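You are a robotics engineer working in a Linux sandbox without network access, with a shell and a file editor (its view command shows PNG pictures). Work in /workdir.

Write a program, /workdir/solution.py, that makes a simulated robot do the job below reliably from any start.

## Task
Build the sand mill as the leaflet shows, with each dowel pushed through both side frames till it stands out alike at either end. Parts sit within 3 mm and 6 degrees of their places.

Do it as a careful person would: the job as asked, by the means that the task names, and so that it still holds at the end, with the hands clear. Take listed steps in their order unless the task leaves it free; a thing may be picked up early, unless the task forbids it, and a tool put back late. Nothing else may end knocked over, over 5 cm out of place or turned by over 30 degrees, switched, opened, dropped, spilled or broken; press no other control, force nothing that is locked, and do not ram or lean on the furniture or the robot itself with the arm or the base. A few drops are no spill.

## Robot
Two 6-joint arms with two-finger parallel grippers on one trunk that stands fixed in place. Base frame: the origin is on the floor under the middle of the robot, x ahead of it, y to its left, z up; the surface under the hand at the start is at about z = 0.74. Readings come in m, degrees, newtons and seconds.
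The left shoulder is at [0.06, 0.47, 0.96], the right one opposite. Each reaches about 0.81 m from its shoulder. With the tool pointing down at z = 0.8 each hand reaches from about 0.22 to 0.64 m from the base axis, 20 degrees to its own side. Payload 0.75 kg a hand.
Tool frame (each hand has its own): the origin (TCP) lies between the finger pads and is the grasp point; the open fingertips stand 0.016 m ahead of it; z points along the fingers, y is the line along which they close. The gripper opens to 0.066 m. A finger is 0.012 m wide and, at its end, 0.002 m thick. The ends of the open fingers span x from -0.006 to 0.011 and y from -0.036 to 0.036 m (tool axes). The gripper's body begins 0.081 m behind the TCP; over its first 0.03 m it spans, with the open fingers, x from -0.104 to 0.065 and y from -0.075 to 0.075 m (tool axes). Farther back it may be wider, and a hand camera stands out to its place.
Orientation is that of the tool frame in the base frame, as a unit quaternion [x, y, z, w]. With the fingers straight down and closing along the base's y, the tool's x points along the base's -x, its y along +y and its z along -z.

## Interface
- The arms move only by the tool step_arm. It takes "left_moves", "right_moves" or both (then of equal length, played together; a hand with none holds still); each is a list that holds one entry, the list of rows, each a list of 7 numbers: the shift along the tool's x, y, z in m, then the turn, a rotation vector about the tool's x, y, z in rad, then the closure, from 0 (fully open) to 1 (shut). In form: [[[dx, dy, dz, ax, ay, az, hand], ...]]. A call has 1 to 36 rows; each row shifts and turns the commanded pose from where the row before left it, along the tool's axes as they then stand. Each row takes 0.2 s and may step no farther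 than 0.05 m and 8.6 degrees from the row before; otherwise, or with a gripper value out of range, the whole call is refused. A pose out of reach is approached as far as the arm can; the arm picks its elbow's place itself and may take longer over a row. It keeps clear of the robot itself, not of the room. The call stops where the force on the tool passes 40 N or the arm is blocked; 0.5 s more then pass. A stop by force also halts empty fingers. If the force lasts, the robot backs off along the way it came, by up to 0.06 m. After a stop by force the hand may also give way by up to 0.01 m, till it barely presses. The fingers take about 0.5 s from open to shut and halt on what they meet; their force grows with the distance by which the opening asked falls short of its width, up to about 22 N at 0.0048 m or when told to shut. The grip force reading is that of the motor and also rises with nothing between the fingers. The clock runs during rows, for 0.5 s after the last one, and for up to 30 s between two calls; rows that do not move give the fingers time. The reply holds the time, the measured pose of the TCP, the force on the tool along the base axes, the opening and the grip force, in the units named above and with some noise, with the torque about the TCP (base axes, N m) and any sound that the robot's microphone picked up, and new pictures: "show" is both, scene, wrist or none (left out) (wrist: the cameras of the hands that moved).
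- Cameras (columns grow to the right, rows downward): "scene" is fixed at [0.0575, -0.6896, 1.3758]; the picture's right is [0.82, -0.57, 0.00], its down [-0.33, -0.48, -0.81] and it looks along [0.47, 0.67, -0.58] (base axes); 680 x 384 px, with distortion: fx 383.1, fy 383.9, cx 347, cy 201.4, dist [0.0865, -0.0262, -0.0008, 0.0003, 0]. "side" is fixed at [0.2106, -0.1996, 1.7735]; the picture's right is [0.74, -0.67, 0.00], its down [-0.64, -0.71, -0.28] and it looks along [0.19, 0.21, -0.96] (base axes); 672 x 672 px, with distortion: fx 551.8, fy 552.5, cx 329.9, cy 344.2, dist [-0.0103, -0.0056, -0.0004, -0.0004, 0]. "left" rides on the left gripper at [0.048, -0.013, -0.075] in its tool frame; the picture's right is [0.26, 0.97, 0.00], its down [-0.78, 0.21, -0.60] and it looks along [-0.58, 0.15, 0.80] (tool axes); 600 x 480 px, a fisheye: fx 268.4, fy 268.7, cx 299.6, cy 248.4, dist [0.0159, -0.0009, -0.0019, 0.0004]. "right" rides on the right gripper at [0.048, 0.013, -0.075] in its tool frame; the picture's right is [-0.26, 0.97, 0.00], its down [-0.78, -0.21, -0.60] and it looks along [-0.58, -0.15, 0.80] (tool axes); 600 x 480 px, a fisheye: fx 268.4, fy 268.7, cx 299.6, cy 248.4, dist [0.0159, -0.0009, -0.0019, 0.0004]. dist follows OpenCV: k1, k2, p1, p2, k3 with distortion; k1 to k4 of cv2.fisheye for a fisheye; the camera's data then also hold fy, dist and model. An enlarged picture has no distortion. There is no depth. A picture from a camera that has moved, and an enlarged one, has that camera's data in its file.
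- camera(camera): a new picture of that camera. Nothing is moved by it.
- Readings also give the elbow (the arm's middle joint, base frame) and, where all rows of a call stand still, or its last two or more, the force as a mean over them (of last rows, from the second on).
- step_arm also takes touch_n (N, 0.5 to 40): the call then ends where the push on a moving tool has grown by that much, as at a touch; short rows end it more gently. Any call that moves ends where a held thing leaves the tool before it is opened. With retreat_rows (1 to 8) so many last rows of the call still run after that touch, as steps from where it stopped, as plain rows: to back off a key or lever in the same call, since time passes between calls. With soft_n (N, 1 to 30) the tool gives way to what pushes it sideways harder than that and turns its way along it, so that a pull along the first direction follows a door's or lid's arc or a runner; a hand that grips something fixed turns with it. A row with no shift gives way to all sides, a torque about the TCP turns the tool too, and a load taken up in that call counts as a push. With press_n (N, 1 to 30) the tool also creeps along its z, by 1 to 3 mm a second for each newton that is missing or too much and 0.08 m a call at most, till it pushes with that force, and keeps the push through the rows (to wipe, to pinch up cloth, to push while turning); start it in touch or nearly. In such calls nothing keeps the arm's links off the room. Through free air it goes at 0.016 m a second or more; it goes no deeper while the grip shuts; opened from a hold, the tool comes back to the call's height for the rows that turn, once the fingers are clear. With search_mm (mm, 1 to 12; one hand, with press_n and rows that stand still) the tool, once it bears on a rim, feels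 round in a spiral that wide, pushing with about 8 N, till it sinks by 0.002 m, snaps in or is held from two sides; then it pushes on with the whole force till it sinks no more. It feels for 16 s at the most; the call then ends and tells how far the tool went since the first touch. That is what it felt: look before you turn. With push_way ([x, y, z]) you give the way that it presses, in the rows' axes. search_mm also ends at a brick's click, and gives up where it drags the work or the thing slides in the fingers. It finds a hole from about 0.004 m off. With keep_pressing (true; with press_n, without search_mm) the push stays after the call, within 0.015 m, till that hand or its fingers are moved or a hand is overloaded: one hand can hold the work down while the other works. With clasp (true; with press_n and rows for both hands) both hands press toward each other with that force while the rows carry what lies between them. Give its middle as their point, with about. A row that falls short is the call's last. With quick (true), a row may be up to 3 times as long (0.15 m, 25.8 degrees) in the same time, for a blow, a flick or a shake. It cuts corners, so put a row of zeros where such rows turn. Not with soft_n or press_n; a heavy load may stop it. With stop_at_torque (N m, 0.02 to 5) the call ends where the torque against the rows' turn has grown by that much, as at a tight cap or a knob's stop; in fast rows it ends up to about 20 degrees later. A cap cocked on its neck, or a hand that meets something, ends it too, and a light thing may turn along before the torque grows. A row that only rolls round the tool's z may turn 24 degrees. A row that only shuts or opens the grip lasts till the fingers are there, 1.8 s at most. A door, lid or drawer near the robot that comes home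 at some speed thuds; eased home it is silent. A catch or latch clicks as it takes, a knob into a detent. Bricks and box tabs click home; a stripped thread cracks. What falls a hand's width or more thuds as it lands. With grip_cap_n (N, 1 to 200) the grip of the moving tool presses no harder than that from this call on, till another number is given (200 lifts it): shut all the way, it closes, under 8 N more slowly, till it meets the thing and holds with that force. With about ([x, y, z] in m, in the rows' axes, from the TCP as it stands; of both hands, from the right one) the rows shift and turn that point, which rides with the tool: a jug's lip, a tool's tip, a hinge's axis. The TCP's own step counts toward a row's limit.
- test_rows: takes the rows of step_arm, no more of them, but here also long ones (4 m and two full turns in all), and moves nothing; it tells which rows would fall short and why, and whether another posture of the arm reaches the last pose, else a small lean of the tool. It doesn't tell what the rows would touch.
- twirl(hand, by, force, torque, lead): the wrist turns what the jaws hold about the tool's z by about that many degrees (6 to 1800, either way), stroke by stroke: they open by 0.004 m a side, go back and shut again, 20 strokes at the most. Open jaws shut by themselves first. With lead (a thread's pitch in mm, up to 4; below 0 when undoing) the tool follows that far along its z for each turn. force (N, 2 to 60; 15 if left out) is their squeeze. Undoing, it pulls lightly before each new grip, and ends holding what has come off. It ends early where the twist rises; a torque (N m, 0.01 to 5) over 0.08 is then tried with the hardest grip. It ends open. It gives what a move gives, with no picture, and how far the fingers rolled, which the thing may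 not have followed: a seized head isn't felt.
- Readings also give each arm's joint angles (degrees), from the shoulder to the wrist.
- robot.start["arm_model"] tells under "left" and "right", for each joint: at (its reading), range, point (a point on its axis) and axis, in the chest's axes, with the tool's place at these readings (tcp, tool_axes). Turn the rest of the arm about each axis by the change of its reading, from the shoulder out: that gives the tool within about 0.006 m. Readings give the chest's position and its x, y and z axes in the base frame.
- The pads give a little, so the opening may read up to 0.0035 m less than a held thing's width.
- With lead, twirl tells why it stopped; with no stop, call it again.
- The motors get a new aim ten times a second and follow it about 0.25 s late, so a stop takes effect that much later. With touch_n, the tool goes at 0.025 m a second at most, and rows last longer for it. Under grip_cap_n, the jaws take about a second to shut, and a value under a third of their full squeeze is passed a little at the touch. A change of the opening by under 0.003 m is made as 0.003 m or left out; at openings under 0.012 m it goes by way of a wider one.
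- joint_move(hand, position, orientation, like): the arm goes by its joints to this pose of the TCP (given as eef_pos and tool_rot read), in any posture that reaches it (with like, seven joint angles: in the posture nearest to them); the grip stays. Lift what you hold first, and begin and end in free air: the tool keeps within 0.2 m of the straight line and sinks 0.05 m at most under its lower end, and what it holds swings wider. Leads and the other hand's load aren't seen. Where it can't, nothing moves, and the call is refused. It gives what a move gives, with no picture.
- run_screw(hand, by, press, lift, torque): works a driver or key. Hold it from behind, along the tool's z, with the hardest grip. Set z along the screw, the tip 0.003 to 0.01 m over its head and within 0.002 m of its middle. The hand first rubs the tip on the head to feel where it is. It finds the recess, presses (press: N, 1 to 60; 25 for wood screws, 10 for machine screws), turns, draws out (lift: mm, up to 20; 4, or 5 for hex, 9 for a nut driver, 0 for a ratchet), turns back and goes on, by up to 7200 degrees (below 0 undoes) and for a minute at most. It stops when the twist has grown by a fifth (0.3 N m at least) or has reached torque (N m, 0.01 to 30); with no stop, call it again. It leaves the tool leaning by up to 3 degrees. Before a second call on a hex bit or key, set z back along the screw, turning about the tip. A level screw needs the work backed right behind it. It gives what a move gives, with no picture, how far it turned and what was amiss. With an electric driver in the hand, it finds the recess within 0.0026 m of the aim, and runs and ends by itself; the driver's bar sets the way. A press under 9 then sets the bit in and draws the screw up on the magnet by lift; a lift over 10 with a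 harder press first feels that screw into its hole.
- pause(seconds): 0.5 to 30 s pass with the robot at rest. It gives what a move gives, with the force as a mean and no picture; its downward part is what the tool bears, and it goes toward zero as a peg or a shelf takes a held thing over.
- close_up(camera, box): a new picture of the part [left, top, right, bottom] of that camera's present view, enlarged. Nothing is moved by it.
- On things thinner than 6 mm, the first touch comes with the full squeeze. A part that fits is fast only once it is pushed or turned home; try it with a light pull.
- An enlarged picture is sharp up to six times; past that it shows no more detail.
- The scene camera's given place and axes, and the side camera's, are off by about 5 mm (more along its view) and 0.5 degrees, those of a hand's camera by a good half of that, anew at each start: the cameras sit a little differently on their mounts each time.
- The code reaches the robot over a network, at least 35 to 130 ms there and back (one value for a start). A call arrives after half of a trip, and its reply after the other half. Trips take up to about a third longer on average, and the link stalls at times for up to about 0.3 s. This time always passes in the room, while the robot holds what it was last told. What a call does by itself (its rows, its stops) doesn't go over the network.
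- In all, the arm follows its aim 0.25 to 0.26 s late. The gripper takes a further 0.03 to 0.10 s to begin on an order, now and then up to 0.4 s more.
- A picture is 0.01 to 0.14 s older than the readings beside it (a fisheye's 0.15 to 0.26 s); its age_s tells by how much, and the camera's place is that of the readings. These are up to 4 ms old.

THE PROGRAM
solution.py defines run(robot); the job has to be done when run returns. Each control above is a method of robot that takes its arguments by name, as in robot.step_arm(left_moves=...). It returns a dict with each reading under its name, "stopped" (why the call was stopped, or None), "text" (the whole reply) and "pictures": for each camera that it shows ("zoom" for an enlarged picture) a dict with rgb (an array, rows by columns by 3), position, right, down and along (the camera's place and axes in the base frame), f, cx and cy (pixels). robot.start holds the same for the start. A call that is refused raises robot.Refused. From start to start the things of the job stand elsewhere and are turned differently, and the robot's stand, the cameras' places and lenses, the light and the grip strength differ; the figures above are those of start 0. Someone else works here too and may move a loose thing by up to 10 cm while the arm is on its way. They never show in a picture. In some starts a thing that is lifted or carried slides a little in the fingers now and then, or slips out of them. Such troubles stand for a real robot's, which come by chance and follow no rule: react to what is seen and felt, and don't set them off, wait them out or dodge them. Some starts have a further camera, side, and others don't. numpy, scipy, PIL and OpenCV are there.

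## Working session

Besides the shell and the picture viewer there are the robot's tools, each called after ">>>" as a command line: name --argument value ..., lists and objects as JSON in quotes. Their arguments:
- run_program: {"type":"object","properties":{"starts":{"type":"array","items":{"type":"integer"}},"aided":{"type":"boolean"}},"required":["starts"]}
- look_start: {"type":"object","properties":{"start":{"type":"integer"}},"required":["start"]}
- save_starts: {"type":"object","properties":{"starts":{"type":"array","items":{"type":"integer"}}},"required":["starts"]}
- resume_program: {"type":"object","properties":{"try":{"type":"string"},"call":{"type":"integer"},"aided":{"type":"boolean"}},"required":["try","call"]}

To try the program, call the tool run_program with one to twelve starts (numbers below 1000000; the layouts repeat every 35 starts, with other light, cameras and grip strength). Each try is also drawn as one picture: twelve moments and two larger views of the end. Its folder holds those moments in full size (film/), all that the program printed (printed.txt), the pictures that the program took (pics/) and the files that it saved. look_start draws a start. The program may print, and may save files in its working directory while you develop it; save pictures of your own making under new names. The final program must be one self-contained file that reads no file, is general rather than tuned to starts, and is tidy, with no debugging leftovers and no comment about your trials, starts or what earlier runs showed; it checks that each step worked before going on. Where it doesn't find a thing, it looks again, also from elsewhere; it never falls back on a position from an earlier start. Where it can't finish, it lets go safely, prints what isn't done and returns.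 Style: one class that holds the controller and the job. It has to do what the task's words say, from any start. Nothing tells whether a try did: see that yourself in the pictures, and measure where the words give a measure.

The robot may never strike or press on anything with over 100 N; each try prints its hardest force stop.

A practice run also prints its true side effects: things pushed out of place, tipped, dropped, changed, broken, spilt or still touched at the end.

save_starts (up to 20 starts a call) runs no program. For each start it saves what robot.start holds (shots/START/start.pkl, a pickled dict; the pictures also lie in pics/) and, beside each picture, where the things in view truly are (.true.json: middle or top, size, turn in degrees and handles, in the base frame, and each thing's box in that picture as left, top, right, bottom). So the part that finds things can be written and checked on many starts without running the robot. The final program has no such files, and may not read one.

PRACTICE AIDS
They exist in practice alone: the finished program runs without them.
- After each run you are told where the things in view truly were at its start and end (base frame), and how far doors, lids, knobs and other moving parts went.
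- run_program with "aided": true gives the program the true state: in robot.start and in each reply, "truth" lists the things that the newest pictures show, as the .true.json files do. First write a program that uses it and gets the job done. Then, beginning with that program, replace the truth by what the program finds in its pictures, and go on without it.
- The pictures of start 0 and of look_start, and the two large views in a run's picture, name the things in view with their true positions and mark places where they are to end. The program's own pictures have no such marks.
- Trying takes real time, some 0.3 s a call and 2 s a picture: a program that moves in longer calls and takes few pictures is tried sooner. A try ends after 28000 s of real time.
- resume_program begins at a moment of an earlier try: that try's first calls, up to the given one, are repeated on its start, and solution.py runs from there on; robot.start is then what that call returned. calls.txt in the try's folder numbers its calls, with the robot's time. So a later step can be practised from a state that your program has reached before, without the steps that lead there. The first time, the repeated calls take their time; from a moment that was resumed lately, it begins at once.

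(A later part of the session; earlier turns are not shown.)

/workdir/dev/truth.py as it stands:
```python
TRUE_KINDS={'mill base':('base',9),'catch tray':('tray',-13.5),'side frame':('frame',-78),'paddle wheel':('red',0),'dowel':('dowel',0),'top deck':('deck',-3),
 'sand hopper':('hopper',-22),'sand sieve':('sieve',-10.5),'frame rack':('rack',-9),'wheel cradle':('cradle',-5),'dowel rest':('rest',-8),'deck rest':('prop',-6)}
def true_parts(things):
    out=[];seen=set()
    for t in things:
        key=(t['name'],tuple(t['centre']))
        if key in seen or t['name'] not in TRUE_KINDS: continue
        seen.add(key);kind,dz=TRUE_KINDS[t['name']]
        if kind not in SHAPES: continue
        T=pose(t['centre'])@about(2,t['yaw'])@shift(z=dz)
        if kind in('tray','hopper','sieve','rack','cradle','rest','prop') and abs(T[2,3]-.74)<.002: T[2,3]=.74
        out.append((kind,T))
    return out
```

>>> run_program --starts '[99,100,101,102,104,105,106,107]' --aided true

```text
start 99: the program ran to its end; ended at 1422 s after 1017 calls; force stops 0; side effects: none; picture: runs/069_start99/film.png
truly, at the start (base frame, m): mill base middle [0.545, 0.153, 0.749], turned 42.0 degrees; catch tray middle [0.35, 0.253, 0.753], turned 15.0 degrees; side frame middle [0.622, 0.388, 0.836], turned -112.0 degrees; side frame middle [0.572, 0.408, 0.836], turned -112.0 degrees; paddle wheel middle [0.586, -0.009, 0.769], turned 16.0 degrees; paddle wheel middle [0.47, -0.291, 0.768], turned -116.0 degrees; dowel middle [0.344, -0.039, 0.755], turned -94.0 degrees; dowel middle [0.341, -0.083, 0.755], turned -94.0 degrees; dowel middle [0.339, -0.126, 0.755], turned -94.0 degrees; dowel middle [0.336, -0.17, 0.755], turned -94.0 degrees; top deck middle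 [0.612, -0.182, 0.755], turned -100.0 degrees; sand hopper middle [0.323, 0.368, 0.762], turned -177.0 degrees; sand sieve middle [0.429, 0.36, 0.75], turned -78.0 degrees; dowel rest middle [0.34, -0.104, 0.748], turned -94.0 degrees; wheel cradle middle [0.451, -0.11, 0.745], turned -92.0 degrees; frame rack middle [0.597, 0.398, 0.749], turned -112.0 degrees
truly, at the end (base frame, m): mill base middle [0.374, 0.107, 0.749], turned 0.0 degrees; catch tray middle [0.374, 0.107, 0.759], turned -180.0 degrees; side frame middle [0.374, 0.082, 0.836], turned -180.0 degrees; side frame middle [0.374, 0.132, 0.836], turned -180.0 degrees; paddle wheel middle [0.35, 0.109, 0.811], turned -180.0 degrees; paddle wheel middle [0.4, 0.109, 0.851], turned 0.0 degrees; dowel middle [0.35, 0.107, 0.812], turned 0.0 degrees; dowel middle [0.4, 0.109, 0.852], turned -180.0 degrees; dowel middle [0.3, 0.106, 0.909], turned -180.0 degrees; dowel middle [0.448, 0.108, 0.909], turned -180.0 degrees; top deck middle [0.374, 0.107, 0.901], turned -180.0 degrees; sand hopper middle [0.388, 0.106, 0.912], turned -4.0 degrees; sand sieve middle [0.387, 0.107, 0.937], turned 87.0 degrees
DONE ['tray', 'frame 1', 'frame 2', 'dowel 4', 'yellow', 'dowel 3', 'red', 'deck', 'dowel 2', 'dowel 1', 'hopper', 'sieve'] t 1422.3 calls 1017 cpu 128.70126423

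start 100: the program ran to its end; ended at 1603 s after 1095 calls; force stops 0; side effects: none; picture: runs/069_start100/film.png
truly, at the start (base frame, m): mill base middle [0.483, 0.105, 0.749], turned 87.0 degrees; catch tray middle [0.335, 0.516, 0.753], turned 98.0 degrees; side frame middle [0.616, 0.377, 0.836], turned -106.0 degrees; side frame middle [0.564, 0.393, 0.836], turned -106.0 degrees; paddle wheel middle [0.591, -0.237, 0.768], turned -1.0 degrees; paddle wheel middle [0.529, -0.064, 0.768], turned -75.0 degrees; dowel middle [0.35, -0.155, 0.755], turned -97.0 degrees; dowel middle [0.345, -0.199, 0.755], turned -97.0 degrees; dowel middle [0.339, -0.242, 0.755], turned -97.0 degrees; dowel middle [0.333, -0.286, 0.755], turned -97.0 degrees; top deck middle [0.688, -0.145, 0.755], turned -82.0 degrees; sand hopper middle [0.403, 0.296, 0.762], turned 148.0 degrees; sand sieve middle [0.448, 0.561, 0.75], turned 140.0 degrees; wheel cradle middle [0.455, -0.17, 0.745], turned -90.0 degrees; dowel rest middle [0.342, -0.22, 0.748], turned -97.0 degrees; frame rack middle [0.59, 0.385, 0.749], turned -106.0 degrees
truly, at the end (base frame, m): mill base middle [0.367, 0.09, 0.749], turned 0.0 degrees; catch tray middle [0.367, 0.09, 0.759], turned 180.0 degrees; side frame middle [0.366, 0.065, 0.836], turned 0.0 degrees; side frame middle [0.366, 0.115, 0.836], turned 0.0 degrees; paddle wheel middle [0.39, 0.091, 0.811], turned -180.0 degrees; paddle wheel middle [0.341, 0.091, 0.851], turned 180.0 degrees; dowel middle [0.39, 0.09, 0.812], turned -180.0 degrees; dowel middle [0.341, 0.09, 0.852], turned 180.0 degrees; dowel middle [0.441, 0.09, 0.909], turned 0.0 degrees; dowel middle [0.292, 0.091, 0.909], turned -180.0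 degrees; top deck middle [0.367, 0.09, 0.901], turned 0.0 degrees; sand hopper middle [0.352, 0.09, 0.912], turned 72.0 degrees; sand sieve middle [0.351, 0.091, 0.937], turned 35.0 degrees
Setback: the deck has slipped
Setback: the deck isn't where it was
Setback: the deck isn't where it was
DONE ['tray', 'frame 2', 'frame 1', 'dowel 1', 'yellow', 'dowel 2', 'red', 'deck', 'dowel 3', 'dowel 4', 'hopper', 'sieve'] t 1603.2 calls 1095 cpu 155.008525622

start 101: the program ran to its end; ended at 1430 s after 1023 calls; force stops 0; side effects: none; picture: runs/069_start101/film.png
truly, at the start (base frame, m): mill base middle [0.491, 0.161, 0.749], turned -143.0 degrees; catch tray middle [0.263, 0.095, 0.753], turned -74.0 degrees; side frame middle [0.59, 0.427, 0.836], turned -105.0 degrees; side frame middle [0.537, 0.44, 0.836], turned -105.0 degrees; paddle wheel middle [0.602, -0.017, 0.768], turned 177.0 degrees; paddle wheel middle [0.488, -0.265, 0.768], turned 5.0 degrees; dowel middle [0.309, -0.115, 0.755], turned -89.0 degrees; dowel middle [0.31, -0.159, 0.755], turned -89.0 degrees; dowel middle [0.311, -0.203, 0.755], turned -89.0 degrees; dowel middle [0.312, -0.247, 0.755], turned -89.0 degrees; top deck middle [0.499, -0.067, 0.755], turned -93.0 degrees; sand hopper middle [0.274, 0.427, 0.762], turned -31.0 degrees; sand sieve middle [0.327, 0.304, 0.75], turned -16.0 degrees; wheel cradle middle [0.405, -0.12, 0.745], turned -90.0 degrees; deck rest middle [0.499, -0.067, 0.746], turned -93.0 degrees; dowel rest middle [0.31, -0.18, 0.748], turned -89.0 degrees
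truly, at the end (base frame, m): mill base middle [0.416, 0.136, 0.749], turned -165.0 degrees; catch tray middle [0.417, 0.135, 0.759], turned 15.0 degrees; side frame middle [0.423, 0.111, 0.836], turned 15.0 degrees; side frame middle [0.41, 0.16, 0.836], turned 15.0 degrees; paddle wheel middle [0.439, 0.143, 0.811], turned 15.0 degrees; paddle wheel middle [0.391, 0.13, 0.851], turned 15.0 degrees; dowel middle [0.439, 0.141, 0.812], turned -165.0 degrees; dowel middle [0.391, 0.128, 0.852], turned -165.0 degrees; dowel middle [0.488, 0.155, 0.909], turned 15.0 degrees; dowel middle [0.345, 0.117, 0.909], turned 15.0 degrees; top deck middle [0.416, 0.135, 0.901], turned 15.0 degrees; sand hopper middle [0.403, 0.132, 0.912], turned -46.0 degrees; sand sieve middle [0.402, 0.133, 0.937], turned -166.0 degrees
DONE ['tray', 'frame 1', 'frame 2', 'dowel 1', 'yellow', 'dowel 2', 'red', 'deck', 'dowel 3', 'dowel 4', 'hopper', 'sieve'] t 1430.2 calls 1023 cpu 137.974907953

start 102: the program ran to its end; ended at 1438 s after 1088 calls; force stops 0; side effects: none; picture: runs/069_start102/film.png
truly, at the start (base frame, m): mill base middle [0.409, -0.062, 0.749], turned -18.0 degrees; catch tray middle [0.36, 0.304, 0.753], turned -71.0 degrees; side frame middle [0.508, 0.253, 0.836], turned -95.0 degrees; side frame middle [0.454, 0.258, 0.836], turned -95.0 degrees; paddle wheel middle [0.296, 0.106, 0.768], turned 1.0 degrees; paddle wheel middle [0.35, -0.426, 0.768], turned -95.0 degrees; dowel middle [0.274, -0.222, 0.755], turned -87.0 degrees; dowel middle [0.276, -0.266, 0.755], turned -87.0 degrees; dowel middle [0.278, -0.31, 0.755], turned -87.0 degrees; dowel middle [0.28, -0.354, 0.755], turned -87.0 degrees; top deck middle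 [0.506, -0.259, 0.755], turned -85.0 degrees; sand hopper middle [0.26, 0.218, 0.762], turned -140.0 degrees; sand sieve middle [0.704, 0.286, 0.75], turned 80.0 degrees; frame rack middle [0.481, 0.256, 0.749], turned -95.0 degrees; dowel rest middle [0.277, -0.288, 0.748], turned -87.0 degrees; wheel cradle middle [0.405, -0.27, 0.745], turned -90.0 degrees
truly, at the end (base frame, m): mill base middle [0.409, -0.063, 0.749], turned -18.0 degrees; catch tray middle [0.409, -0.063, 0.759], turned -18.0 degrees; side frame middle [0.401, -0.086, 0.836], turned -18.0 degrees; side frame middle [0.416, -0.039, 0.836], turned -18.0 degrees; paddle wheel middle [0.431, -0.071, 0.811], turned 162.0 degrees; paddle wheel middle [0.383, -0.056, 0.851], turned -18.0 degrees; dowel middle [0.431, -0.069, 0.812], turned -18.0 degrees; dowel middle [0.384, -0.055, 0.852], turned -18.0 degrees; dowel middle [0.478, -0.086, 0.909], turned -18.0 degrees; dowel middle [0.338, -0.04, 0.909], turned 162.0 degrees; top deck middle [0.408, -0.062, 0.901], turned -18.0 degrees; sand hopper middle [0.394, -0.058, 0.912], turned 88.0 degrees; sand sieve middle [0.394, -0.057, 0.937], turned 43.0 degrees
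DONE ['tray', 'frame 1', 'frame 2', 'dowel 4', 'yellow', 'dowel 3', 'red', 'deck', 'dowel 2', 'dowel 1', 'hopper', 'sieve'] t 1437.6 calls 1088 cpu 132.23775028

start 104: the program ran to its end; ended at 1764 s after 1159 calls; force stops 0; side effects: none; picture: runs/069_start104/film.png
truly, at the start (base frame, m): mill base middle [0.419, 0.143, 0.749], turned -85.0 degrees; catch tray middle [0.273, 0.196, 0.753], turned 106.0 degrees; side frame middle [0.569, 0.386, 0.836], turned -104.0 degrees; side frame middle [0.517, 0.4, 0.836], turned -104.0 degrees; paddle wheel middle [0.256, -0.245, 0.768], turned -54.0 degrees; paddle wheel middle [0.424, -0.008, 0.768], turned 178.0 degrees; dowel middle [0.302, -0.011, 0.755], turned -94.0 degrees; dowel middle [0.299, -0.055, 0.755], turned -94.0 degrees; dowel middle [0.297, -0.099, 0.755], turned -94.0 degrees; dowel middle [0.294, -0.143, 0.755], turned -94.0 degrees; top deck middle [0.544, -0.064, 0.755], turned -86.0 degrees; sand hopper middle [0.324, 0.315, 0.762], turned -74.0 degrees; sand sieve middle [0.346, 0.522, 0.75], turned 172.0 degrees; dowel rest middle [0.298, -0.076, 0.748], turned -94.0 degrees; wheel cradle middle [0.405, -0.17, 0.745], turned -90.0 degrees; deck rest middle [0.544, -0.064, 0.746], turned -86.0 degrees
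truly, at the end (base frame, m): mill base middle [0.446, 0.136, 0.749], turned 0.0 degrees; catch tray middle [0.446, 0.136, 0.759], turned 0.0 degrees; side frame middle [0.446, 0.111, 0.836], turned 0.0 degrees; side frame middle [0.446, 0.161, 0.836], turned 0.0 degrees; paddle wheel middle [0.47, 0.137, 0.811], turned 180.0 degrees; paddle wheel middle [0.42, 0.138, 0.851], turned -180.0 degrees; dowel middle [0.47, 0.136, 0.812], turned 180.0 degrees; dowel middle [0.42, 0.136, 0.852], turned 180.0 degrees; dowel middle [0.52, 0.134, 0.909], turned 180.0 degrees; dowel middle [0.372, 0.137, 0.909], turned 180.0 degrees; top deck middle [0.446, 0.136, 0.901], turned -1.0 degrees; sand hopper middle [0.432, 0.136, 0.912], turned 131.0 degrees; sand sieve middle [0.432, 0.137, 0.937], turned -22.0 degrees
Setback: the arm stopped in row 11 (right hand): the held thing left the tool; the commanded pose is now the measured one
DONE ['tray', 'frame 2', 'frame 1', 'dowel 1', 'yellow', 'dowel 2', 'red', 'deck', 'dowel 3', 'dowel 4', 'hopper', 'sieve'] t 1764.2 calls 1159 cpu 157.07123143

start 105: the program ran to its end; ended at 1540 s after 1083 calls; force stops 0; side effects: none; picture: runs/069_start105/film.png
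truly, at the start (base frame, m): mill base middle [0.388, 0.029, 0.749], turned 15.0 degrees; catch tray middle [0.372, 0.173, 0.753], turned -7.0 degrees; side frame middle [0.589, 0.322, 0.836], turned -87.0 degrees; side frame middle [0.535, 0.319, 0.836], turned -87.0 degrees; paddle wheel middle [0.666, -0.186, 0.768], turned 56.0 degrees; paddle wheel middle [0.37, -0.406, 0.768], turned 6.0 degrees; dowel middle [0.342, -0.143, 0.755], turned -88.0 degrees; dowel middle [0.343, -0.187, 0.755], turned -88.0 degrees; dowel middle [0.345, -0.231, 0.755], turned -88.0 degrees; dowel middle [0.346, -0.275, 0.755], turned -88.0 degrees; top deck middle [0.558, -0.233, 0.755], turned -95.0 degrees; sand hopper middle [0.441, 0.264, 0.762], turned -77.0 degrees; sand sieve middle [0.67, 0.255, 0.75], turned -85.0 degrees; dowel rest middle [0.344, -0.209, 0.748], turned -88.0 degrees; wheel cradle middle [0.455, -0.22, 0.745], turned -90.0 degrees; deck rest middle [0.558, -0.233, 0.746], turned -95.0 degrees
truly, at the end (base frame, m): mill base middle [0.374, -0.017, 0.749], turned 6.0 degrees; catch tray middle [0.374, -0.018, 0.759], turned -174.0 degrees; side frame middle [0.377, -0.042, 0.836], turned -174.0 degrees; side frame middle [0.372, 0.008, 0.836], turned -174.0 degrees; paddle wheel middle [0.35, -0.021, 0.811], turned 5.0 degrees; paddle wheel middle [0.4, -0.016, 0.851], turned 5.0 degrees; dowel middle [0.35, -0.02, 0.812], turned 5.0 degrees; dowel middle [0.4, -0.015, 0.852], turned 5.0 degrees; dowel middle [0.301, -0.024, 0.909], turned -175.0 degrees; dowel middle [0.448, -0.01, 0.909], turned 5.0 degrees; top deck middle [0.374, -0.017, 0.901], turned -175.0 degrees; sand hopper middle [0.388, -0.015, 0.912], turned -19.0 degrees; sand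 sieve middle [0.388, -0.016, 0.937], turned -160.0 degrees
Setback: the arm stopped in row 6 (left hand): the held thing left the tool; the commanded pose is now the measured one
Setback: the arm stopped in row 10 (left hand): the held thing left the tool; the commanded pose is now the measured one
DONE ['tray', 'frame 1', 'frame 2', 'dowel 1', 'yellow', 'dowel 2', 'red', 'deck', 'dowel 3', 'dowel 4', 'hopper', 'sieve'] t 1540.3 calls 1083 cpu 131.933247086

start 106: the program ran to its end; ended at 1420 s after 1005 calls; force stops 0; side effects: none; picture: runs/069_start106/film.png
truly, at the start (base frame, m): mill base middle [0.551, 0.055, 0.749], turned 22.0 degrees; catch tray middle [0.323, 0.088, 0.753], turned -179.0 degrees; side frame middle [0.58, 0.267, 0.836], turned -95.0 degrees; side frame middle [0.526, 0.272, 0.836], turned -95.0 degrees; paddle wheel middle [0.383, -0.029, 0.768], turned 46.0 degrees; paddle wheel middle [0.472, -0.129, 0.768], turned 159.0 degrees; dowel middle [0.336, -0.123, 0.755], turned -95.0 degrees; dowel middle [0.332, -0.167, 0.755], turned -95.0 degrees; dowel middle [0.328, -0.211, 0.755], turned -95.0 degrees; dowel middle [0.324, -0.254, 0.755], turned -95.0 degrees; top deck middle [0.605, -0.207, 0.755], turned -86.0 degrees; sand hopper middle [0.356, 0.23, 0.762], turned -140.0 degrees; sand sieve middle [0.38, 0.38, 0.75], turned 150.0 degrees; dowel rest middle [0.33, -0.188, 0.748], turned -95.0 degrees; wheel cradle middle [0.455, -0.27, 0.745], turned -90.0 degrees; frame rack middle [0.553, 0.27, 0.749], turned -95.0 degrees
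truly, at the end (base frame, m): mill base middle [0.366, 0.074, 0.749], turned 15.0 degrees; catch tray middle [0.365, 0.074, 0.759], turned -165.0 degrees; side frame middle [0.372, 0.05, 0.836], turned 15.0 degrees; side frame middle [0.359, 0.098, 0.836], turned 15.0 degrees; paddle wheel middle [0.389, 0.081, 0.811], turned 15.0 degrees; paddle wheel middle [0.341, 0.068, 0.851], turned 15.0 degrees; dowel middle [0.389, 0.079, 0.812], turned 15.0 degrees; dowel middle [0.341, 0.067, 0.852], turned -165.0 degrees; dowel middle [0.437, 0.094, 0.909], turned -165.0 degrees; dowel middle [0.294, 0.055, 0.909], turned 15.0 degrees; top deck middle [0.366, 0.074, 0.901], turned 15.0 degrees; sand hopper middle [0.352, 0.07, 0.912], turned 46.0 degrees; sand sieve middle [0.352, 0.069, 0.937], turned 46.0 degrees
Setback: the red isn't where it was
DONE ['tray', 'frame 1', 'frame 2', 'dowel 1', 'yellow', 'dowel 2', 'red', 'deck', 'dowel 3', 'dowel 4', 'hopper', 'sieve'] t 1420.2 calls 1005 cpu 141.124685283

start 107: the program ran to its end; ended at 2584 s after 1827 calls; force stops 0; side effects: none; picture: runs/069_start107/film.png
truly, at the start (base frame, m): mill base middle [0.367, 0.104, 0.749], turned -92.0 degrees; catch tray middle [0.302, 0.288, 0.753], turned 2.0 degrees; side frame middle [0.456, 0.487, 0.836], turned -60.0 degrees; side frame middle [0.409, 0.461, 0.836], turned -60.0 degrees; paddle wheel middle [0.368, -0.14, 0.772], turned 0.0 degrees; paddle wheel middle [0.49, 0.203, 0.768], turned 33.0 degrees; dowel middle [0.242, 0.008, 0.755], turned -93.0 degrees; dowel middle [0.24, -0.035, 0.755], turned -93.0 degrees; dowel middle [0.237, -0.079, 0.755], turned -93.0 degrees; dowel middle [0.234, -0.123, 0.755], turned -93.0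 degrees; top deck middle [0.5, -0.154, 0.755], turned -113.0 degrees; sand hopper middle [0.248, 0.506, 0.762], turned -139.0 degrees; sand sieve middle [0.234, 0.107, 0.75], turned 37.0 degrees; wheel cradle middle [0.343, -0.115, 0.745], turned -95.0 degrees; dowel rest middle [0.238, -0.057, 0.748], turned -93.0 degrees; deck rest middle [0.5, -0.154, 0.746], turned -113.0 degrees
truly, at the end (base frame, m): mill base middle [0.435, 0.088, 0.749], turned -10.0 degrees; catch tray middle [0.436, 0.088, 0.759], turned -10.0 degrees; side frame middle [0.431, 0.064, 0.836], turned -11.0 degrees; side frame middle [0.44, 0.113, 0.836], turned -10.0 degrees; paddle wheel middle [0.459, 0.084, 0.811], turned 170.0 degrees; paddle wheel middle [0.41, 0.095, 0.851], turned 170.0 degrees; dowel middle [0.459, 0.083, 0.812], turned 170.0 degrees; dowel middle [0.41, 0.094, 0.852], turned 170.0 degrees; dowel middle [0.508, 0.074, 0.909], turned 170.0 degrees; dowel middle [0.363, 0.102, 0.909], turned 169.0 degrees; top deck middle [0.436, 0.088, 0.901], turned -10.0 degrees; sand hopper middle [0.422, 0.091, 0.912], turned -110.0 degrees; sand sieve middle [0.421, 0.091, 0.937], turned -63.0 degrees; frame rack middle [0.432, 0.474, 0.749], turned -60.0 degrees
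Setback: the arm stopped in row 10 (right hand): the held thing left the tool; the commanded pose is now the measured one
Setback: the dowel 3 doesn't go through
Setback: the dowel 3 doesn't go home
Setback: the dowel 3 isn't where it was
DONE ['tray', 'frame 1', 'frame 2', 'dowel 4', 'yellow', 'dowel 3', 'red', 'deck', 'dowel 2', 'dowel 1', 'hopper', 'sieve'] t 2584.4 calls 1827 cpu 197.713838985
```

```bash
cd /workdir; cat tmp/dry_all2.txt | cut -c1-220; ls runs/069_start99 | head -30; cat dev/harness.py | head -80; cat dev/x_all.py; grep TRUTH runs/069_start99/log.txt | tail -3
```

```text
70 ok r [355 -30   0] t966 laden733 risk928 cpu48 aside:tray BASE >do199 e66/113 >do137 e74/122 >do79 e66/99 >do203 e50/128
71 ok l [355 105 180] t1065 laden880 risk968 cpu45 aside:tray BASE >do77 e93/108 >do78 e81/99 >de132 >do69 >do162 e73/114 >do85 >do157 e87/89
72 ok l [400  90 -15] t962 laden691 risk766 cpu51 aside:sieve aside:red BASE >do143 e71/107 >do100 e76/113 >de111 >do87 e96/101 >do124 e51/117
73 ok r [363 -75  -1] t924 laden738 risk888 cpu39 aside:yellow frame 1#8 >do128 e74/106 >do153 e79/114 >do165 e75/92 >do85 e61/121
74 ok r [355 -30   0] t1007 laden733 risk924 cpu56 aside:tray aside:hopper aside:red BASE >do193 e65/114 >do162 e73/124 >do169 e66/101 >do149 e47/129
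75 ok l [355 135 180] t1015 laden723 risk798 cpu60 aside:sieve aside:yellow BASE >do108 e99/106 aside:red >do63 e87/98 >de108 >do112 e80/112 >do113 e93/89
76 ok r [355 -30   0] t930 laden678 risk862 cpu44 aside:red BASE >do176 e68/115 >do233 off:red e73/123 >do180 e83/102 >do105 e52/130
77 ok l [325  30  15] t1025 laden774 risk922 cpu45 BASE >do152 e66/103 aside:red >do132 >do154 e68/115 >do148 >do87 e62/86 >do108 >do101 e53/122
78 ok r [355 -60   0] t952 laden717 risk829 cpu38 aside:yellow BASE frame 1#8 >do120 e74/109 >do95 e81/118 >do97 e79/97 >do79 e64/124
79 ok r [355 -75   0] t939 laden702 risk846 cpu47 aside:tray BASE frame 1#9 >do155 e74/105 >do134 e82/114 >do177 e79/93 >do145 e64/120
80 ok r [ 340 -120  -15] t1048 laden783 risk892 cpu65 aside:tray aside:yellow BASE frame 1#8 >do96 e91/87 >do136 e95/96 >do97 >do164 e38/135 >do134 e73/106
81 ok l [ 340  150 -150] t1034 laden798 risk836 cpu49 aside:hopper BASE >do88 e102/80 aside:red >do80 e97/81 >do100 >do124 e93/83 >do71 e38/151
82 ok l [400 105  15] t1027 laden779 risk881 cpu44 aside:yellow BASE >do90 e73/83 aside:red >do105 e79/85 >de126 >do110 e37/122 >do71 >do114 e64/97
83 ok l [355  90 180] t980 laden721 risk876 cpu56 BASE aside:yellow >do220 e88/110 aside:red >do134 e76/101 >do136 e68/116 >do151 e83/90
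84 ok l [370  60  15] t1040 laden771 risk826 cpu52 aside:sieve aside:yellow BASE >do101 e71/85 aside:red >do77 >do172 e76/99 >de124 >do111 e44/125 >do95 >do144 e63/110
85 ok r [325 -30   0] t956 laden714 risk849 cpu42 aside:red BASE >do142 e70/120 >do181 e74/127 >do121 e70/107 >do151 >do118 e45/142
86 ok r [325 -45 -15] t990 laden750 risk894 cpu46 aside:tray aside:red BASE >do151 e74/98 >do131 e76/110 >do174 e80/83 >do153 e55/120
87 ok l [355 120 180] t1026 laden790 risk862 cpu43 aside:sieve BASE >do128 e95/108 aside:red >do105 e82/99 deck#52 >de82 >do95 >do91 e64/114 >do85 >do122 e104/88
88 ok l [370  90   0] t1022 laden788 risk866 cpu46 BASE aside:yellow >do81 e75/101 aside:red >do97 e83/111 >de86 >do91 >do112 e96/89 >do156 >do159 e65/116
89 ok r [310 -45 -15] t891 laden660 risk745 cpu50 BASE >do112 e78/101 >do96 e80/113 >do156 e76/87 >do140 e61/122
90 ok r [400 -75 -15] t1088 laden821 risk907 cpu49 aside:sieve aside:red BASE tray#42 >tr82 >tr74 frame 1#22 >do140 e71/83 >do174 e73/89 >do174 >do154 e53/121 >do182 e57/101
91 ok l [ 355  105 -180] t1049 laden859 risk889 cpu51 BASE aside:yellow >do68 >do170 e94/109 >do94 >do143 e82/100 >de116 >do105 >do152 e75/115 >do77 e89/88
92 ok r [ 325  -15 -165] t983 laden765 risk857 cpu46 aside:hopper BASE >do93 e74/138 >do111 e69/132 >do148 >do128 e40/128 >do150 >do78 e51/92
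93 ok r [355 -60   0] t970 laden715 risk881 cpu49 aside:sieve BASE tray#38 frame 1#8 aside:yellow >do157 e71/106 >do125 e78/116 >do164 e90/95 >do144 e61/122
94 ok l [355  75   0] t1028 laden779 risk856 cpu66 aside:tray BASE >do122 e75/105 aside:red >do152 e84/115 >de118 >do94 >do179 e89/94 >do140 >do180 e66/120
95 ok l [ 370  105 -150] t966 laden746 risk813 cpu39 aside:red BASE >do129 >do140 e83/78 >do88 >do155 e77/79 >do89 >do228 e72/84 >do85 e59/140
96 ok r [295 -60 165] t930 laden687 risk799 cpu49 aside:red BASE >do102 e88/116 >do139 e81/105 >do81 e77/125 >do74 e84/91
97 ok r [325 -30   0] t897 laden683 risk806 cpu43 BASE >do107 e71/121 >do135 e75/129 >do182 e71/109 >do141 >do169 e48/142
98 ok r [340   0 -15] t950 laden716 risk925 cpu53 aside:tray BASE >do156 e59/102 >do134 e64/117 >do117 e55/85 >do118 e44/122
99 ok l [355 105 180] t949 laden682 risk821 cpu48 BASE aside:yellow >do118 e92/108 aside:red >do106 e80/99 >de142 >do106 e72/114 >do157 e95/88
100 ok r [355 -15   0] t951 laden707 risk870 cpu45 aside:hopper BASE >do197 e62/116 >do141 e71/126 deck#56 >do192 e63/103 >do142 e46/131
101 ok l [ 415  150 -165] t1050 laden792 risk836 cpu70 aside:tray BASE aside:yellow >do85 e86/86 aside:red >do126 >do137 e75/85 >de116 >do80 >do151 e69/87 >do135 e76/117
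102 ok r [325 -60   0] t942 laden718 risk827 cpu50 aside:red BASE frame 1#8 >do97 e75/115 >do148 e81/124 >do129 e79/105 >do163 >do107 e90/146
103 ok l [385 180 -30] t1085 laden822 risk798 cpu44 BASE aside:yellow >ye82 >do79 e87/94 aside:red >do74 >do168 e98/95 >de82 >do103 >do165 e124/95 >do81 >do128 e58/96
104 ok l [445 135   0] t1044 laden768 risk822 cpu61 aside:tray aside:yellow BASE >do73 e73/92 aside:red >do114 e80/88 >de135 >do110 e91/87 >do74 e56/95
calls.txt
film
film.png
log.txt
matches.pkl
pics
pics.pkl
printed.txt
servo.pkl
solution.py
state_1013_seat.pkl
state_131_seat.pkl
state_175_seat.pkl
state_22_survey.pkl
state_359_axle.pkl
state_46_place_base.pkl
state_554_axle.pkl
state_614_seat.pkl
state_744_pin.pkl
state_92_seat.pkl
state_937_pin.pkl
state_974_seat.pkl
import pickle, os, sys, time, json, traceback
sys.path[:0]=['/workdir','/workdir/dev']
exec(open('/workdir/dev/truth.py').read())
np.set_printoptions(precision=2,suppress=True,linewidth=200)
def mmdeg(T): return np.round(log(T)/np.r_[[MM]*3,[DEG]*3],1)
class Spy:
    def __init__(s,r): s.r=r;s.start=r.start;s.Refused=r.Refused;s.n=0;s.pic=0;s.t=0;s.truth=[]
    known=[];over=False
    def dog(s,truth):
        for x in truth:
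            same=[y for y in s.known if y['name']==x['name']];d=[np.abs(np.subtract(x['centre'],y['centre'])).max() for y in same]
            if x['name'] in('leaflet',) or x['centre'][2]>0.95 or (d and min(d)<0.0025): continue
            if WATCH and d and min(d)<0.02: s.known.remove(same[int(np.argmin(d))]);say('  MOVED',x['name'],same[int(np.argmin(d))]['centre'],'->',x['centre'],x.get('tilt'))
            s.known.append(x)
    def __getattr__(s,k):
        f=getattr(s.r,k)
        def g(**a):
            if s.t>LIMIT and not s.over: s.over=True;raise Failure('dev time limit')
            s.n+=1;out=f(**a);s.t=out.get('t',s.t)
            if out.get('pictures'): s.pic+=1;s.truth=out.get('truth',[])
            if k=='step_arm' and WATCH: s.dog(s.r.camera(camera='scene').get('truth') or [])
            else: s.dog(out.get('truth') or [])
            if k in('step_arm','joint_move'):
                extra=[l for l in out['text'].split('\n') if not l.startswith(('t:','left_','right_','chest','truth','left joints','right joints')) and l.strip()]
                if extra or out['stopped']: say('  TEXT',out['stopped'],' | '.join(extra)[:300])
            return out
        return g
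LIMIT=3200
WATCH=os.path.exists('/workdir/tmp/watch')
LOG=open('log.txt','w');SPY=None;MATCHES=[]
def say(*a):
    print(f'[{SPY.n} {SPY.t:.0f}s]',*a,file=LOG,flush=True)
def wrap(name,after=None):
    f=getattr(SandMill,name)
    def g(self,*a,**k):
        say(name,*[x for x in a if isinstance(x,(str,int,np.integer,list))and len(str(x))<60]);t=time.process_time()
        out=f(self,*a,**k)
        if after: after(self,out,*a,**k)
        return out
    setattr(SandMill,name,g)
def state(self,out,hand,*a,**k):
    say('   ->',hand,'tcp',self.place(hand)[:3,3]/MM,'open %.1f'%self.opening[hand],'F',self.reply[hand+'_ft_force'],'grip',self.reply[hand+'_finger_force'])
for _n in('go','watch','pick','check_hold','let_go','hand_over','fetch','line_up','push_home','nudge','brace','settle','examine','move','seat','axle','pin','put_aside','survey','find','review','recover','withdraw','clear_site','place_base','finish','resume','pull_out','take_up','gauge','survey_anew','check_seat','lay_down','empty_hands','step_aside'): wrap(_n)
for _n in('grip','press'): wrap(_n,state)
_trim=SandMill.trim
def trim(self,hand,T,*a,**k):
    d=mmdeg(inv(T)@self.place(hand));_trim(self,hand,T,*a,**k);say('  trim',hand,d,'->',mmdeg(inv(T)@self.place(hand)))
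SandMill.trim=trim
_match=SandMill.match
def match(self,picture,name):
    cam=picture['hand']+' camera';guess=inv(self.place(cam))@self.place(name);doubt=self.doubt(name,cam)+MODEL_ERROR
    screens=self.screens(picture['hand'],self.place(cam),but=[name])
    jolt=self.jolt(name);out=_match(self,picture,name);f=self.last_fit
    MATCHES.append(dict(pic=picture['number'],name=name,kind=self.kind[name],guess=guess,doubt=doubt,jolt=jolt,out=out,pose=f and f['pose'],
        screens=[(next(k for k,v in FORMS.items() if v['solids'] is s),T,m) for s,T,m in screens]))
    say(f"  m{len(MATCHES)-1} p{picture['number']} {picture['hand'][0]}{'' if picture.get('model')=='fisheye' else 'z'} {name}: {out}",*([f"{'WIDE' if f.get('jolted') else ''} sh {f['share']:.2f}/{f['weakest']:.2f} n {f['count']} sur {f.get('surprise',0):.0f}",mmdeg(inv(guess)@f['pose'])] if f else []))
    return out
SandMill.match=match
PICS={}
_develop=SandMill.develop
def develop(self,hand,picture):
    out=_develop(self,hand,picture);out['number']=SPY.pic
    PICS[SPY.pic]={k:v for k,v in picture.items() if k!='rgb'}|{'table':self.table_tone[hand],'hand':hand,'eye':self.place(hand+' camera')}
    return out
SandMill.develop=develop
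FORMS=dict(SHAPES,f1=FINGERS[1],f2=FINGERS[-1],pl=PALMS['left'],pr=PALMS['right'],link=LINK)
SERVO=[]
_send=SandMill.send
def send(self,aims,**k):
    before=dict(self.q);_send(self,aims,**k)
    for h,p in aims.items(): SERVO.append(dict(n=SPY.n,hand=h,q0=before[h],q1=self.q[h],aims=backward(p),load=self.held(h),by=[f.name for f in traceback.extract_stack() if f.name in('trim','line','go','press','set_opening','send','play')][0]))
SandMill.send=send
def save(m,tag):
    pickle.dump(({k:v for k,v in m.__dict__.items() if k not in('robot','last_fit','fitted','lens','reply')}|{'fitted':list(m.fitted)},SPY.n,tag),open(f'state_{tag}.pkl','wb'));say('SAVED',tag)
def start_number(): return int(os.getcwd().split('start')[-1].split('_')[0])
def begin(robot):
    global SPY
    SPY=Spy(robot);SPY.dog(robot.start.get('truth') or [])
    if robot.start['t']>0:
        d,SPY.n,tag=pickle.load(open(open('/workdir/tmp/resume.txt').read().strip(),'rb'))
exec(open('/workdir/dev/harness.py').read())
def dump():
    for n,v in(('matches',MATCHES),('pics',PICS),('servo',SERVO)): pickle.dump(v,open(n+'.pkl','wb'))
def checkpoint(name):
    f=getattr(SandMill,name)
    def g(self,*a,**k):
        try: return f(self,*a,**k)
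        finally: save(self,f'{SPY.n}_{name}');dump()
    setattr(SandMill,name,g)
for _n in('survey','place_base','seat','axle','pin','recover'): checkpoint(_n)
def run(robot):
    m,tag=begin(robot)
    try:
        done=m.build();m.finish()
        print('DONE' if done else 'NOT DONE',list(m.fitted),'t',SPY.t,'calls',SPY.n,'cpu',time.process_time())
    except Exception as e:
        print('FAILED',repr(e));say(traceback.format_exc())
    dump()
[937 1319s] TRUTH frame [  0. -25.  78.] t0 frame [ 0. 25. 78.] t0 wheel [-24.   2.  53.] wheel [26.  2. 93.] dowel [-24.   0.  54.] dowel [26.  2. 94.] dowel [-74.  -1. 151.] dowel [ 74.   1. 151.]  deck [  0.   0. 143.]
[974 1366s] TRUTH frame [  0. -25.  78.] t0 frame [ 0. 25. 78.] t0 wheel [-24.   2.  53.] wheel [26.  2. 93.] dowel [-24.   0.  54.] dowel [26.  2. 94.] dowel [-74.  -1. 151.] dowel [ 74.   1. 151.]  deck [  0.   0. 143.] opper [ 14.  -1. 154.]
[1013 1410s] TRUTH frame [  0. -25.  78.] t0 frame [ 0. 25. 78.] t0 wheel [-24.   2.  53.] wheel [26.  2. 93.] dowel [-24.   0.  54.] dowel [26.  2. 94.] dowel [-74.  -1. 151.] dowel [ 74.   1. 151.]  deck [  0.   0. 143.] opper [ 14.  -1. 154.] sieve [ 13.   0. 179.]
```

```bash
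cd /workdir && sed -n 80,140p dev/harness.py; for d in runs/054_* runs/058_* runs/067_* runs/069_*; do echo -n "${d#runs/} "; grep TRUTH $d/log.txt 2>/dev/null | tail -1 | cut -d' ' -f4- | tr -s ' ' ; done
```

```text
        d,SPY.n,tag=pickle.load(open(open('/workdir/tmp/resume.txt').read().strip(),'rb'))
        m=SandMill.__new__(SandMill);m.shunned={h:[] for h in HANDS};m.__dict__.update(d);m.robot=SPY;m.take(robot.start)
        return m,tag
    return SandMill(SPY),None
def steps(m,tag,todo):
    names=[n for n,_ in todo]
    try:
        for n,f in todo[names.index(tag)+1 if tag else 0:]:
            f();save(m,n)
    except Exception as e:
        print('FAILED',repr(e));say(traceback.format_exc())
    pickle.dump(MATCHES,open('matches.pkl','wb'));pickle.dump(SERVO,open('servo.pkl','wb'))
def truth_init(m):
    import tools_layout
    d=os.getcwd();os.chdir('/workdir');P=true_parts(tools_layout.things(int(d.split('start')[-1].split('_')[0])%35));os.chdir(d);n={}
    for kind,T in P:
        n[kind]=n.get(kind,0)+1
        m.add(kind+(f' {n[kind]}' if kind in('frame','dowel','red') else ''),None,T,spread((1,1,.3),(.3,.3,1)),kind)

def status(m):
    B=inv(m.place('base'));out=[]
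    for n,k in m.kind.items():
        if m.carried_by(m.parent[n],'base'):
            T=B@m.place(n);out.append(f"{n} {np.round(T[:3,3]/MM,1)}"+(f" lean {-np.degrees(T[1,2]):.1f}" if k=='frame' else ''))
    say('STATUS',*out)
    if 'truth' not in m.robot.start: return
    t=m.robot.camera(camera='scene').get('truth') or [];b=[x for x in t if x['name']=='mill base']
    if b:
        Bt=inv(pose(b[0]['centre'])@about(2,b[0]['yaw'])@shift(z=9))
        say('TRUTH',*[f"{x['name'][-5:]} {np.round(apply(Bt,x['centre'])/MM)}"+(f" t{x['tilt']}" if 'frame' in x['name'] else '') for x in t if x is not b[0] and 'tray' not in x['name'] and np.abs(apply(Bt,x['centre'])[:2]).max()<.08])

def fed(m,hand,stalls,lags,left):
    name,wheel=m.held(hand),m.held(OTHER[hand]);G=m.fitted[name]();w=G[:3,1];s=np.cross(w,Z);s*=np.sign(s[0]);A=np.array([s,w,Z]);D=m.place(name)
    f=lambda v:'['+' '.join('%.1f'%x for x in v)+']'
    near=sorted(m.frames,key=lambda n:m.place(n)[:3,3]@w);sg=np.sign(w@m.place('base')[:3,1])
    say('   FED',stalls,lags,'left %.1f'%left,'d',f(A@(D-G)[:3,3]/MM),f((A@D[:3,1])[::2]/DEG),'w',wheel and f(A@(m.place(wheel)-G)[:3,3]/MM),'l',f([m.lean(n)*sg for n in near]),'b',f(mmdeg(m.place('base'))[[0,1,5]]),'s',*[f(m.surplus[h]/DEG) for h in (hand,OTHER[hand]) if h in m.surplus],lifted(m,near[0]))
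def lifted(m,frame):
    f=next((x for x in MATCHES[::-1][:8] if x['name']==frame and x['out']),None)
    return f and 'up %.1f tip %.1f'%tuple(mmdeg(inv(f['guess'])@f['pose'])[[2,4]])
054_start69 frame [ 0. -25. 78.] t0 frame [ 1. 25. 78.] t0 wheel [24. 0. 53.] wheel [-26. 1. 93.] dowel [24. 0. 54.] dowel [-26. -0. 94.] dowel [ 74. -0. 151.] dowel [-73. -1. 151.] deck [ 0. 0. 143.] opper [-14. -0. 154.] sieve [-15. 1. 179.]
054_start70 frame [ 1. -26. 78.] t0 frame [ 0. 24. 78.] t0 wheel [25. -2. 53.] wheel [-25. -2. 93.] dowel [25. -2. 54.] dowel [-25. -1. 94.] dowel [ 75. 1. 151.] dowel [-73. -2. 151.] deck [ 1. -1. 143.] opper [-13. -1. 154.] sieve [-12. -1. 179.]
054_start71 frame [ 1. -25. 78.] t0 frame [ 0. 25. 78.] t0 wheel [-24. 0. 53.] wheel [26. 1. 93.] dowel [-24. -1. 54.] dowel [26. -1. 94.] dowel [-73. 0. 151.] dowel [ 74. -0. 151.] deck [ 0. -0. 143.] opper [ 14. 0. 154.] sieve [ 14. 0. 179.]
054_start72 frame [ -1. -26. 78.] t0 frame [ 0. 25. 78.] t0 wheel [23. 2. 53.] wheel [-26. 2. 93.] dowel [24. -0. 54.] dowel [-26. -0. 94.] dowel [ 73. -1. 151.] dowel [-74. 0. 151.] deck [ 0. -1. 143.] opper [-14. -0. 154.] sieve [-14. -0. 179.]
054_start74 frame [ -1. -25. 78.] t0 frame [-0. 25. 78.] t0 wheel [24. -2. 53.] wheel [-26. 0. 93.] dowel [24. -1. 54.] dowel [-26. 1. 94.] dowel [ 74. 1. 151.] dowel [-75. -1. 151.] deck [ -1. 0. 143.] opper [-15. 1. 154.] sieve [-16. 1. 179.]
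054_start75 frame [ 0. -25. 78.] t0 frame [ 1. 25. 78.] t0 wheel [24. 0. 53.] wheel [-25. 2. 93.] dowel [24. 0. 54.] dowel [-26. 2. 94.] dowel [ 74. -1. 151.] dowel [-74. -0. 151.] deck [ 1. 0. 143.] opper [-13. -0. 154.] sieve [-13. -0. 179.]
054_start76 frame [ 0. 25. 78.] t0
054_start77 frame [ -1. -25. 78.] t0 frame [-0. 26. 78.] t0 wheel [24. 2. 53.] wheel [-26. 2. 93.] dowel [23. 2. 54.] dowel [-27. 0. 94.] dowel [ 73. 2. 151.] dowel [-75. 1. 151.] deck [ 0. 0. 143.] opper [-14. 0. 154.] sieve [-14. 1. 179.]
058_start79 058_start80 058_start81 058_start82 058_start83 frame [ -0. -30. 78.] t3 frame [-0. 25. 78.] t0 wheel [24. -4. 53.] wheel [-42. 2. 43.] dowel [24. -4. 54.] dowel [-26. -70. 95.]
058_start84 058_start85 058_start86 058_start87 frame [-0. 24. 78.] t0 frame [ -0. -26. 78.] t0 wheel [-24. -1. 53.] wheel [26. -1. 93.] dowel [-24. 1. 54.] dowel [26. -1. 94.]
058_start88 frame [ 1. -26. 78.] t0 frame [ 0. 25. 78.] t0 wheel [-24. 1. 53.] wheel [26. 2. 93.] dowel [-24. -1. 54.] dowel [26. 1. 94.] dowel [-74. -1. 151.] dowel [ 74. -0. 151.] deck [ 0. 0. 143.] opper [ 14. -0. 154.] sieve [ 14. -0. 179.]
058_start89 frame [-0. 25. 78.] t0 frame [ -1. -25. 78.] t0 wheel [-24. 2. 53.] wheel [26. 1. 93.] dowel [-24. -0. 54.] dowel [26. 0. 94.] dowel [-74. 1. 151.] dowel [ 74. -1. 151.] deck [ 0. 0. 143.] opper [ 14. -1. 154.] sieve [ 13. 0. 179.]
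058_start90 frame [ 0. -26. 78.] t0 frame [ 0. 25. 78.] t0 wheel [24. -2. 53.] wheel [-25. -1. 93.] dowel [25. -0. 54.] dowel [-26. 1. 94.] dowel [ 74. 1. 151.] dowel [-74. 0. 151.] deck [ 1. 0. 143.] opper [-13. -1. 154.] sieve [-13. -0. 179.]
067_start91 frame [ 0. -25. 78.] t0 frame [ 0. 25. 78.] t0 wheel [-23. 2. 53.] wheel [26. 1. 93.] dowel [-24. 1. 54.] dowel [26. 1. 94.] dowel [-74. 0. 151.] dowel [ 74. 1. 151.] deck [ 0. 0. 143.] opper [ 15. 0. 154.] sieve [ 15. 1. 179.]
067_start92 frame [-1. 25. 78.] t0 frame [ -0. -25. 78.] t0 wheel [24. 2. 53.] wheel [-26. 2. 93.] dowel [24. -0. 54.] dowel [-26. -0. 94.] dowel [ 73. -0. 151.] dowel [-74. 0. 151.] deck [ 0. 0. 143.] opper [-14. -0. 154.] sieve [-14. -0. 179.]
067_start93 frame [ 1. -24. 78.] t0 frame [ 1. 25. 78.] t0 wheel [24. -1. 53.] wheel [-25. -1. 93.] dowel [25. -0. 54.] dowel [-26. 1. 94.] dowel [ 75. 1. 151.] dowel [-73. 0. 151.] deck [ 0. 0. 143.] opper [-14. 1. 154.] sieve [-14. 1. 179.]
067_start94 frame [ 0. -25. 78.] t0 frame [ 1. 25. 78.] t0 wheel [24. 1. 53.] wheel [-26. 2. 93.] dowel [24. 0. 54.] dowel [-26. -0. 94.] dowel [ 74. -1. 151.] dowel [-74. -0. 151.] deck [ 0. 0. 143.] opper [-14. -0. 154.] sieve [-13. -1. 179.]
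067_start95 frame [ 1. 25. 78.] t0 frame [ 0. -25. 78.] t0 wheel [-23. -1. 53.] wheel [26. -0. 93.] dowel [-24. 1. 54.] dowel [26. 1. 94.] dowel [-74. 0. 151.] dowel [ 75. -1. 151.] deck [ 0. 0. 143.] opper [ 14. 0. 154.] sieve [ 14. 0. 179.]
067_start96 frame [ -1. -25. 78.] t0 frame [ 1. 25. 78.] t0 wheel [-24. 1. 53.] wheel [26. 1. 93.] dowel [-24. -1. 54.] dowel [26. 1. 94.] dowel [-74. 1. 151.] dowel [ 74. -1. 151.] deck [ -0. 0. 143.]
067_start97 frame [ 1. -25. 78.] t0 frame [ 0. 24. 78.] t0 wheel [24. -0. 53.] wheel [-25. -2. 93.] dowel [24. 1. 54.] dowel [-26. -1. 94.] dowel [ 74. -0. 151.] dowel [-74. -2. 151.] deck [ 0. -1. 143.] opper [-14. -0. 154.] sieve [-14. 1. 179.]
067_start98 frame [ 0. 26. 78.] t0 frame [ 0. -25. 78.] t0 wheel [-24. -0. 53.] wheel [26. -0. 93.] dowel [-24. 1. 54.] dowel [25. 2. 94.] dowel [-74. -0. 151.] dowel [ 74. -1. 151.] deck [ -0. 1. 143.] opper [ 14. 1. 154.] sieve [ 13. 1. 179.]
069_start100 frame [ -1. -25. 78.] t0 frame [-1. 25. 78.] t0 wheel [23. 1. 53.] wheel [-26. 1. 93.] dowel [23. 0. 54.] dowel [-26. 0. 94.] dowel [ 74. 0. 151.] dowel [-75. 1. 151.] deck [ 0. 0. 143.] opper [-15. 0. 154.] sieve [-16. 1. 179.]
069_start101 frame [-0. 26. 78.] t0 frame [ -0. -25. 78.] t0 wheel [-24. -1. 53.] wheel [26. -1. 93.] dowel [-24. 1. 54.] dowel [26. 1. 94.] dowel [-74. 0. 151.] dowel [ 73. -0. 151.] deck [ 0. 1. 143.] opper [ 14. 0. 154.] sieve [ 14. -1. 179.]
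069_start102 frame [ -1. -24. 78.] t0 frame [-1. 25. 78.] t0 wheel [23. -1. 53.] wheel [-27. -1. 93.] dowel [23. 1. 54.] dowel [-26. -0. 94.] dowel [ 73. -1. 151.] dowel [-75. -0. 151.] deck [ -1. 1. 143.] opper [-16. 0. 154.] sieve [-16. 1. 179.]
069_start104 frame [ 0. -25. 78.] t0 frame [ 0. 25. 78.] t0 wheel [24. 1. 53.] wheel [-26. 2. 93.] dowel [24. 0. 54.] dowel [-26. 0. 94.] dowel [ 74. -2. 151.] dowel [-74. 1. 151.] deck [ 0. 0. 143.] opper [-14. 0. 154.] sieve [-14. 1. 179.]
069_start105 frame [ 0. -25. 78.] t0 frame [ 1. 25. 78.] t0 wheel [-24. -1. 53.] wheel [26. -2. 93.] dowel [-24. -0. 54.] dowel [26. -1. 94.] dowel [-73. 1. 151.] dowel [ 74. -1. 151.] deck [ 0. 0. 143.] opper [ 14. 1. 154.] sieve [ 14. -0. 179.]
069_start106 frame [ -0. -25. 78.] t0 frame [-1. 25. 78.] t0 wheel [24. 1. 53.] wheel [-26. 1. 93.] dowel [24. -1. 54.] dowel [-26. -0. 94.] dowel [ 74. 1. 151.] dowel [-74. 0. 151.] deck [ 0. -0. 143.] opper [-15. -0. 154.] sieve [-15. -1. 179.]
069_start107 frame [ 0. -24. 78.] t0 frame [ 1. 25. 78.] t0 wheel [24. 0. 53.] wheel [-26. 3. 93.] dowel [25. -1. 54.] dowel [-26. 2. 94.] dowel [ 74. -1. 151.] dowel [-73. 1. 151.] deck [ 1. 0. 143.] opper [-13. 1. 154.] sieve [-14. 1. 179.]
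069_start99 frame [ 0. -25. 78.] t0 frame [ 0. 25. 78.] t0 wheel [-24. 2. 53.] wheel [26. 2. 93.] dowel [-24. 0. 54.] dowel [26. 2. 94.] dowel [-74. -1. 151.] dowel [ 74. 1. 151.] deck [ 0. 0. 143.] opper [ 14. -1. 154.] sieve [ 13. 0. 179.]
```

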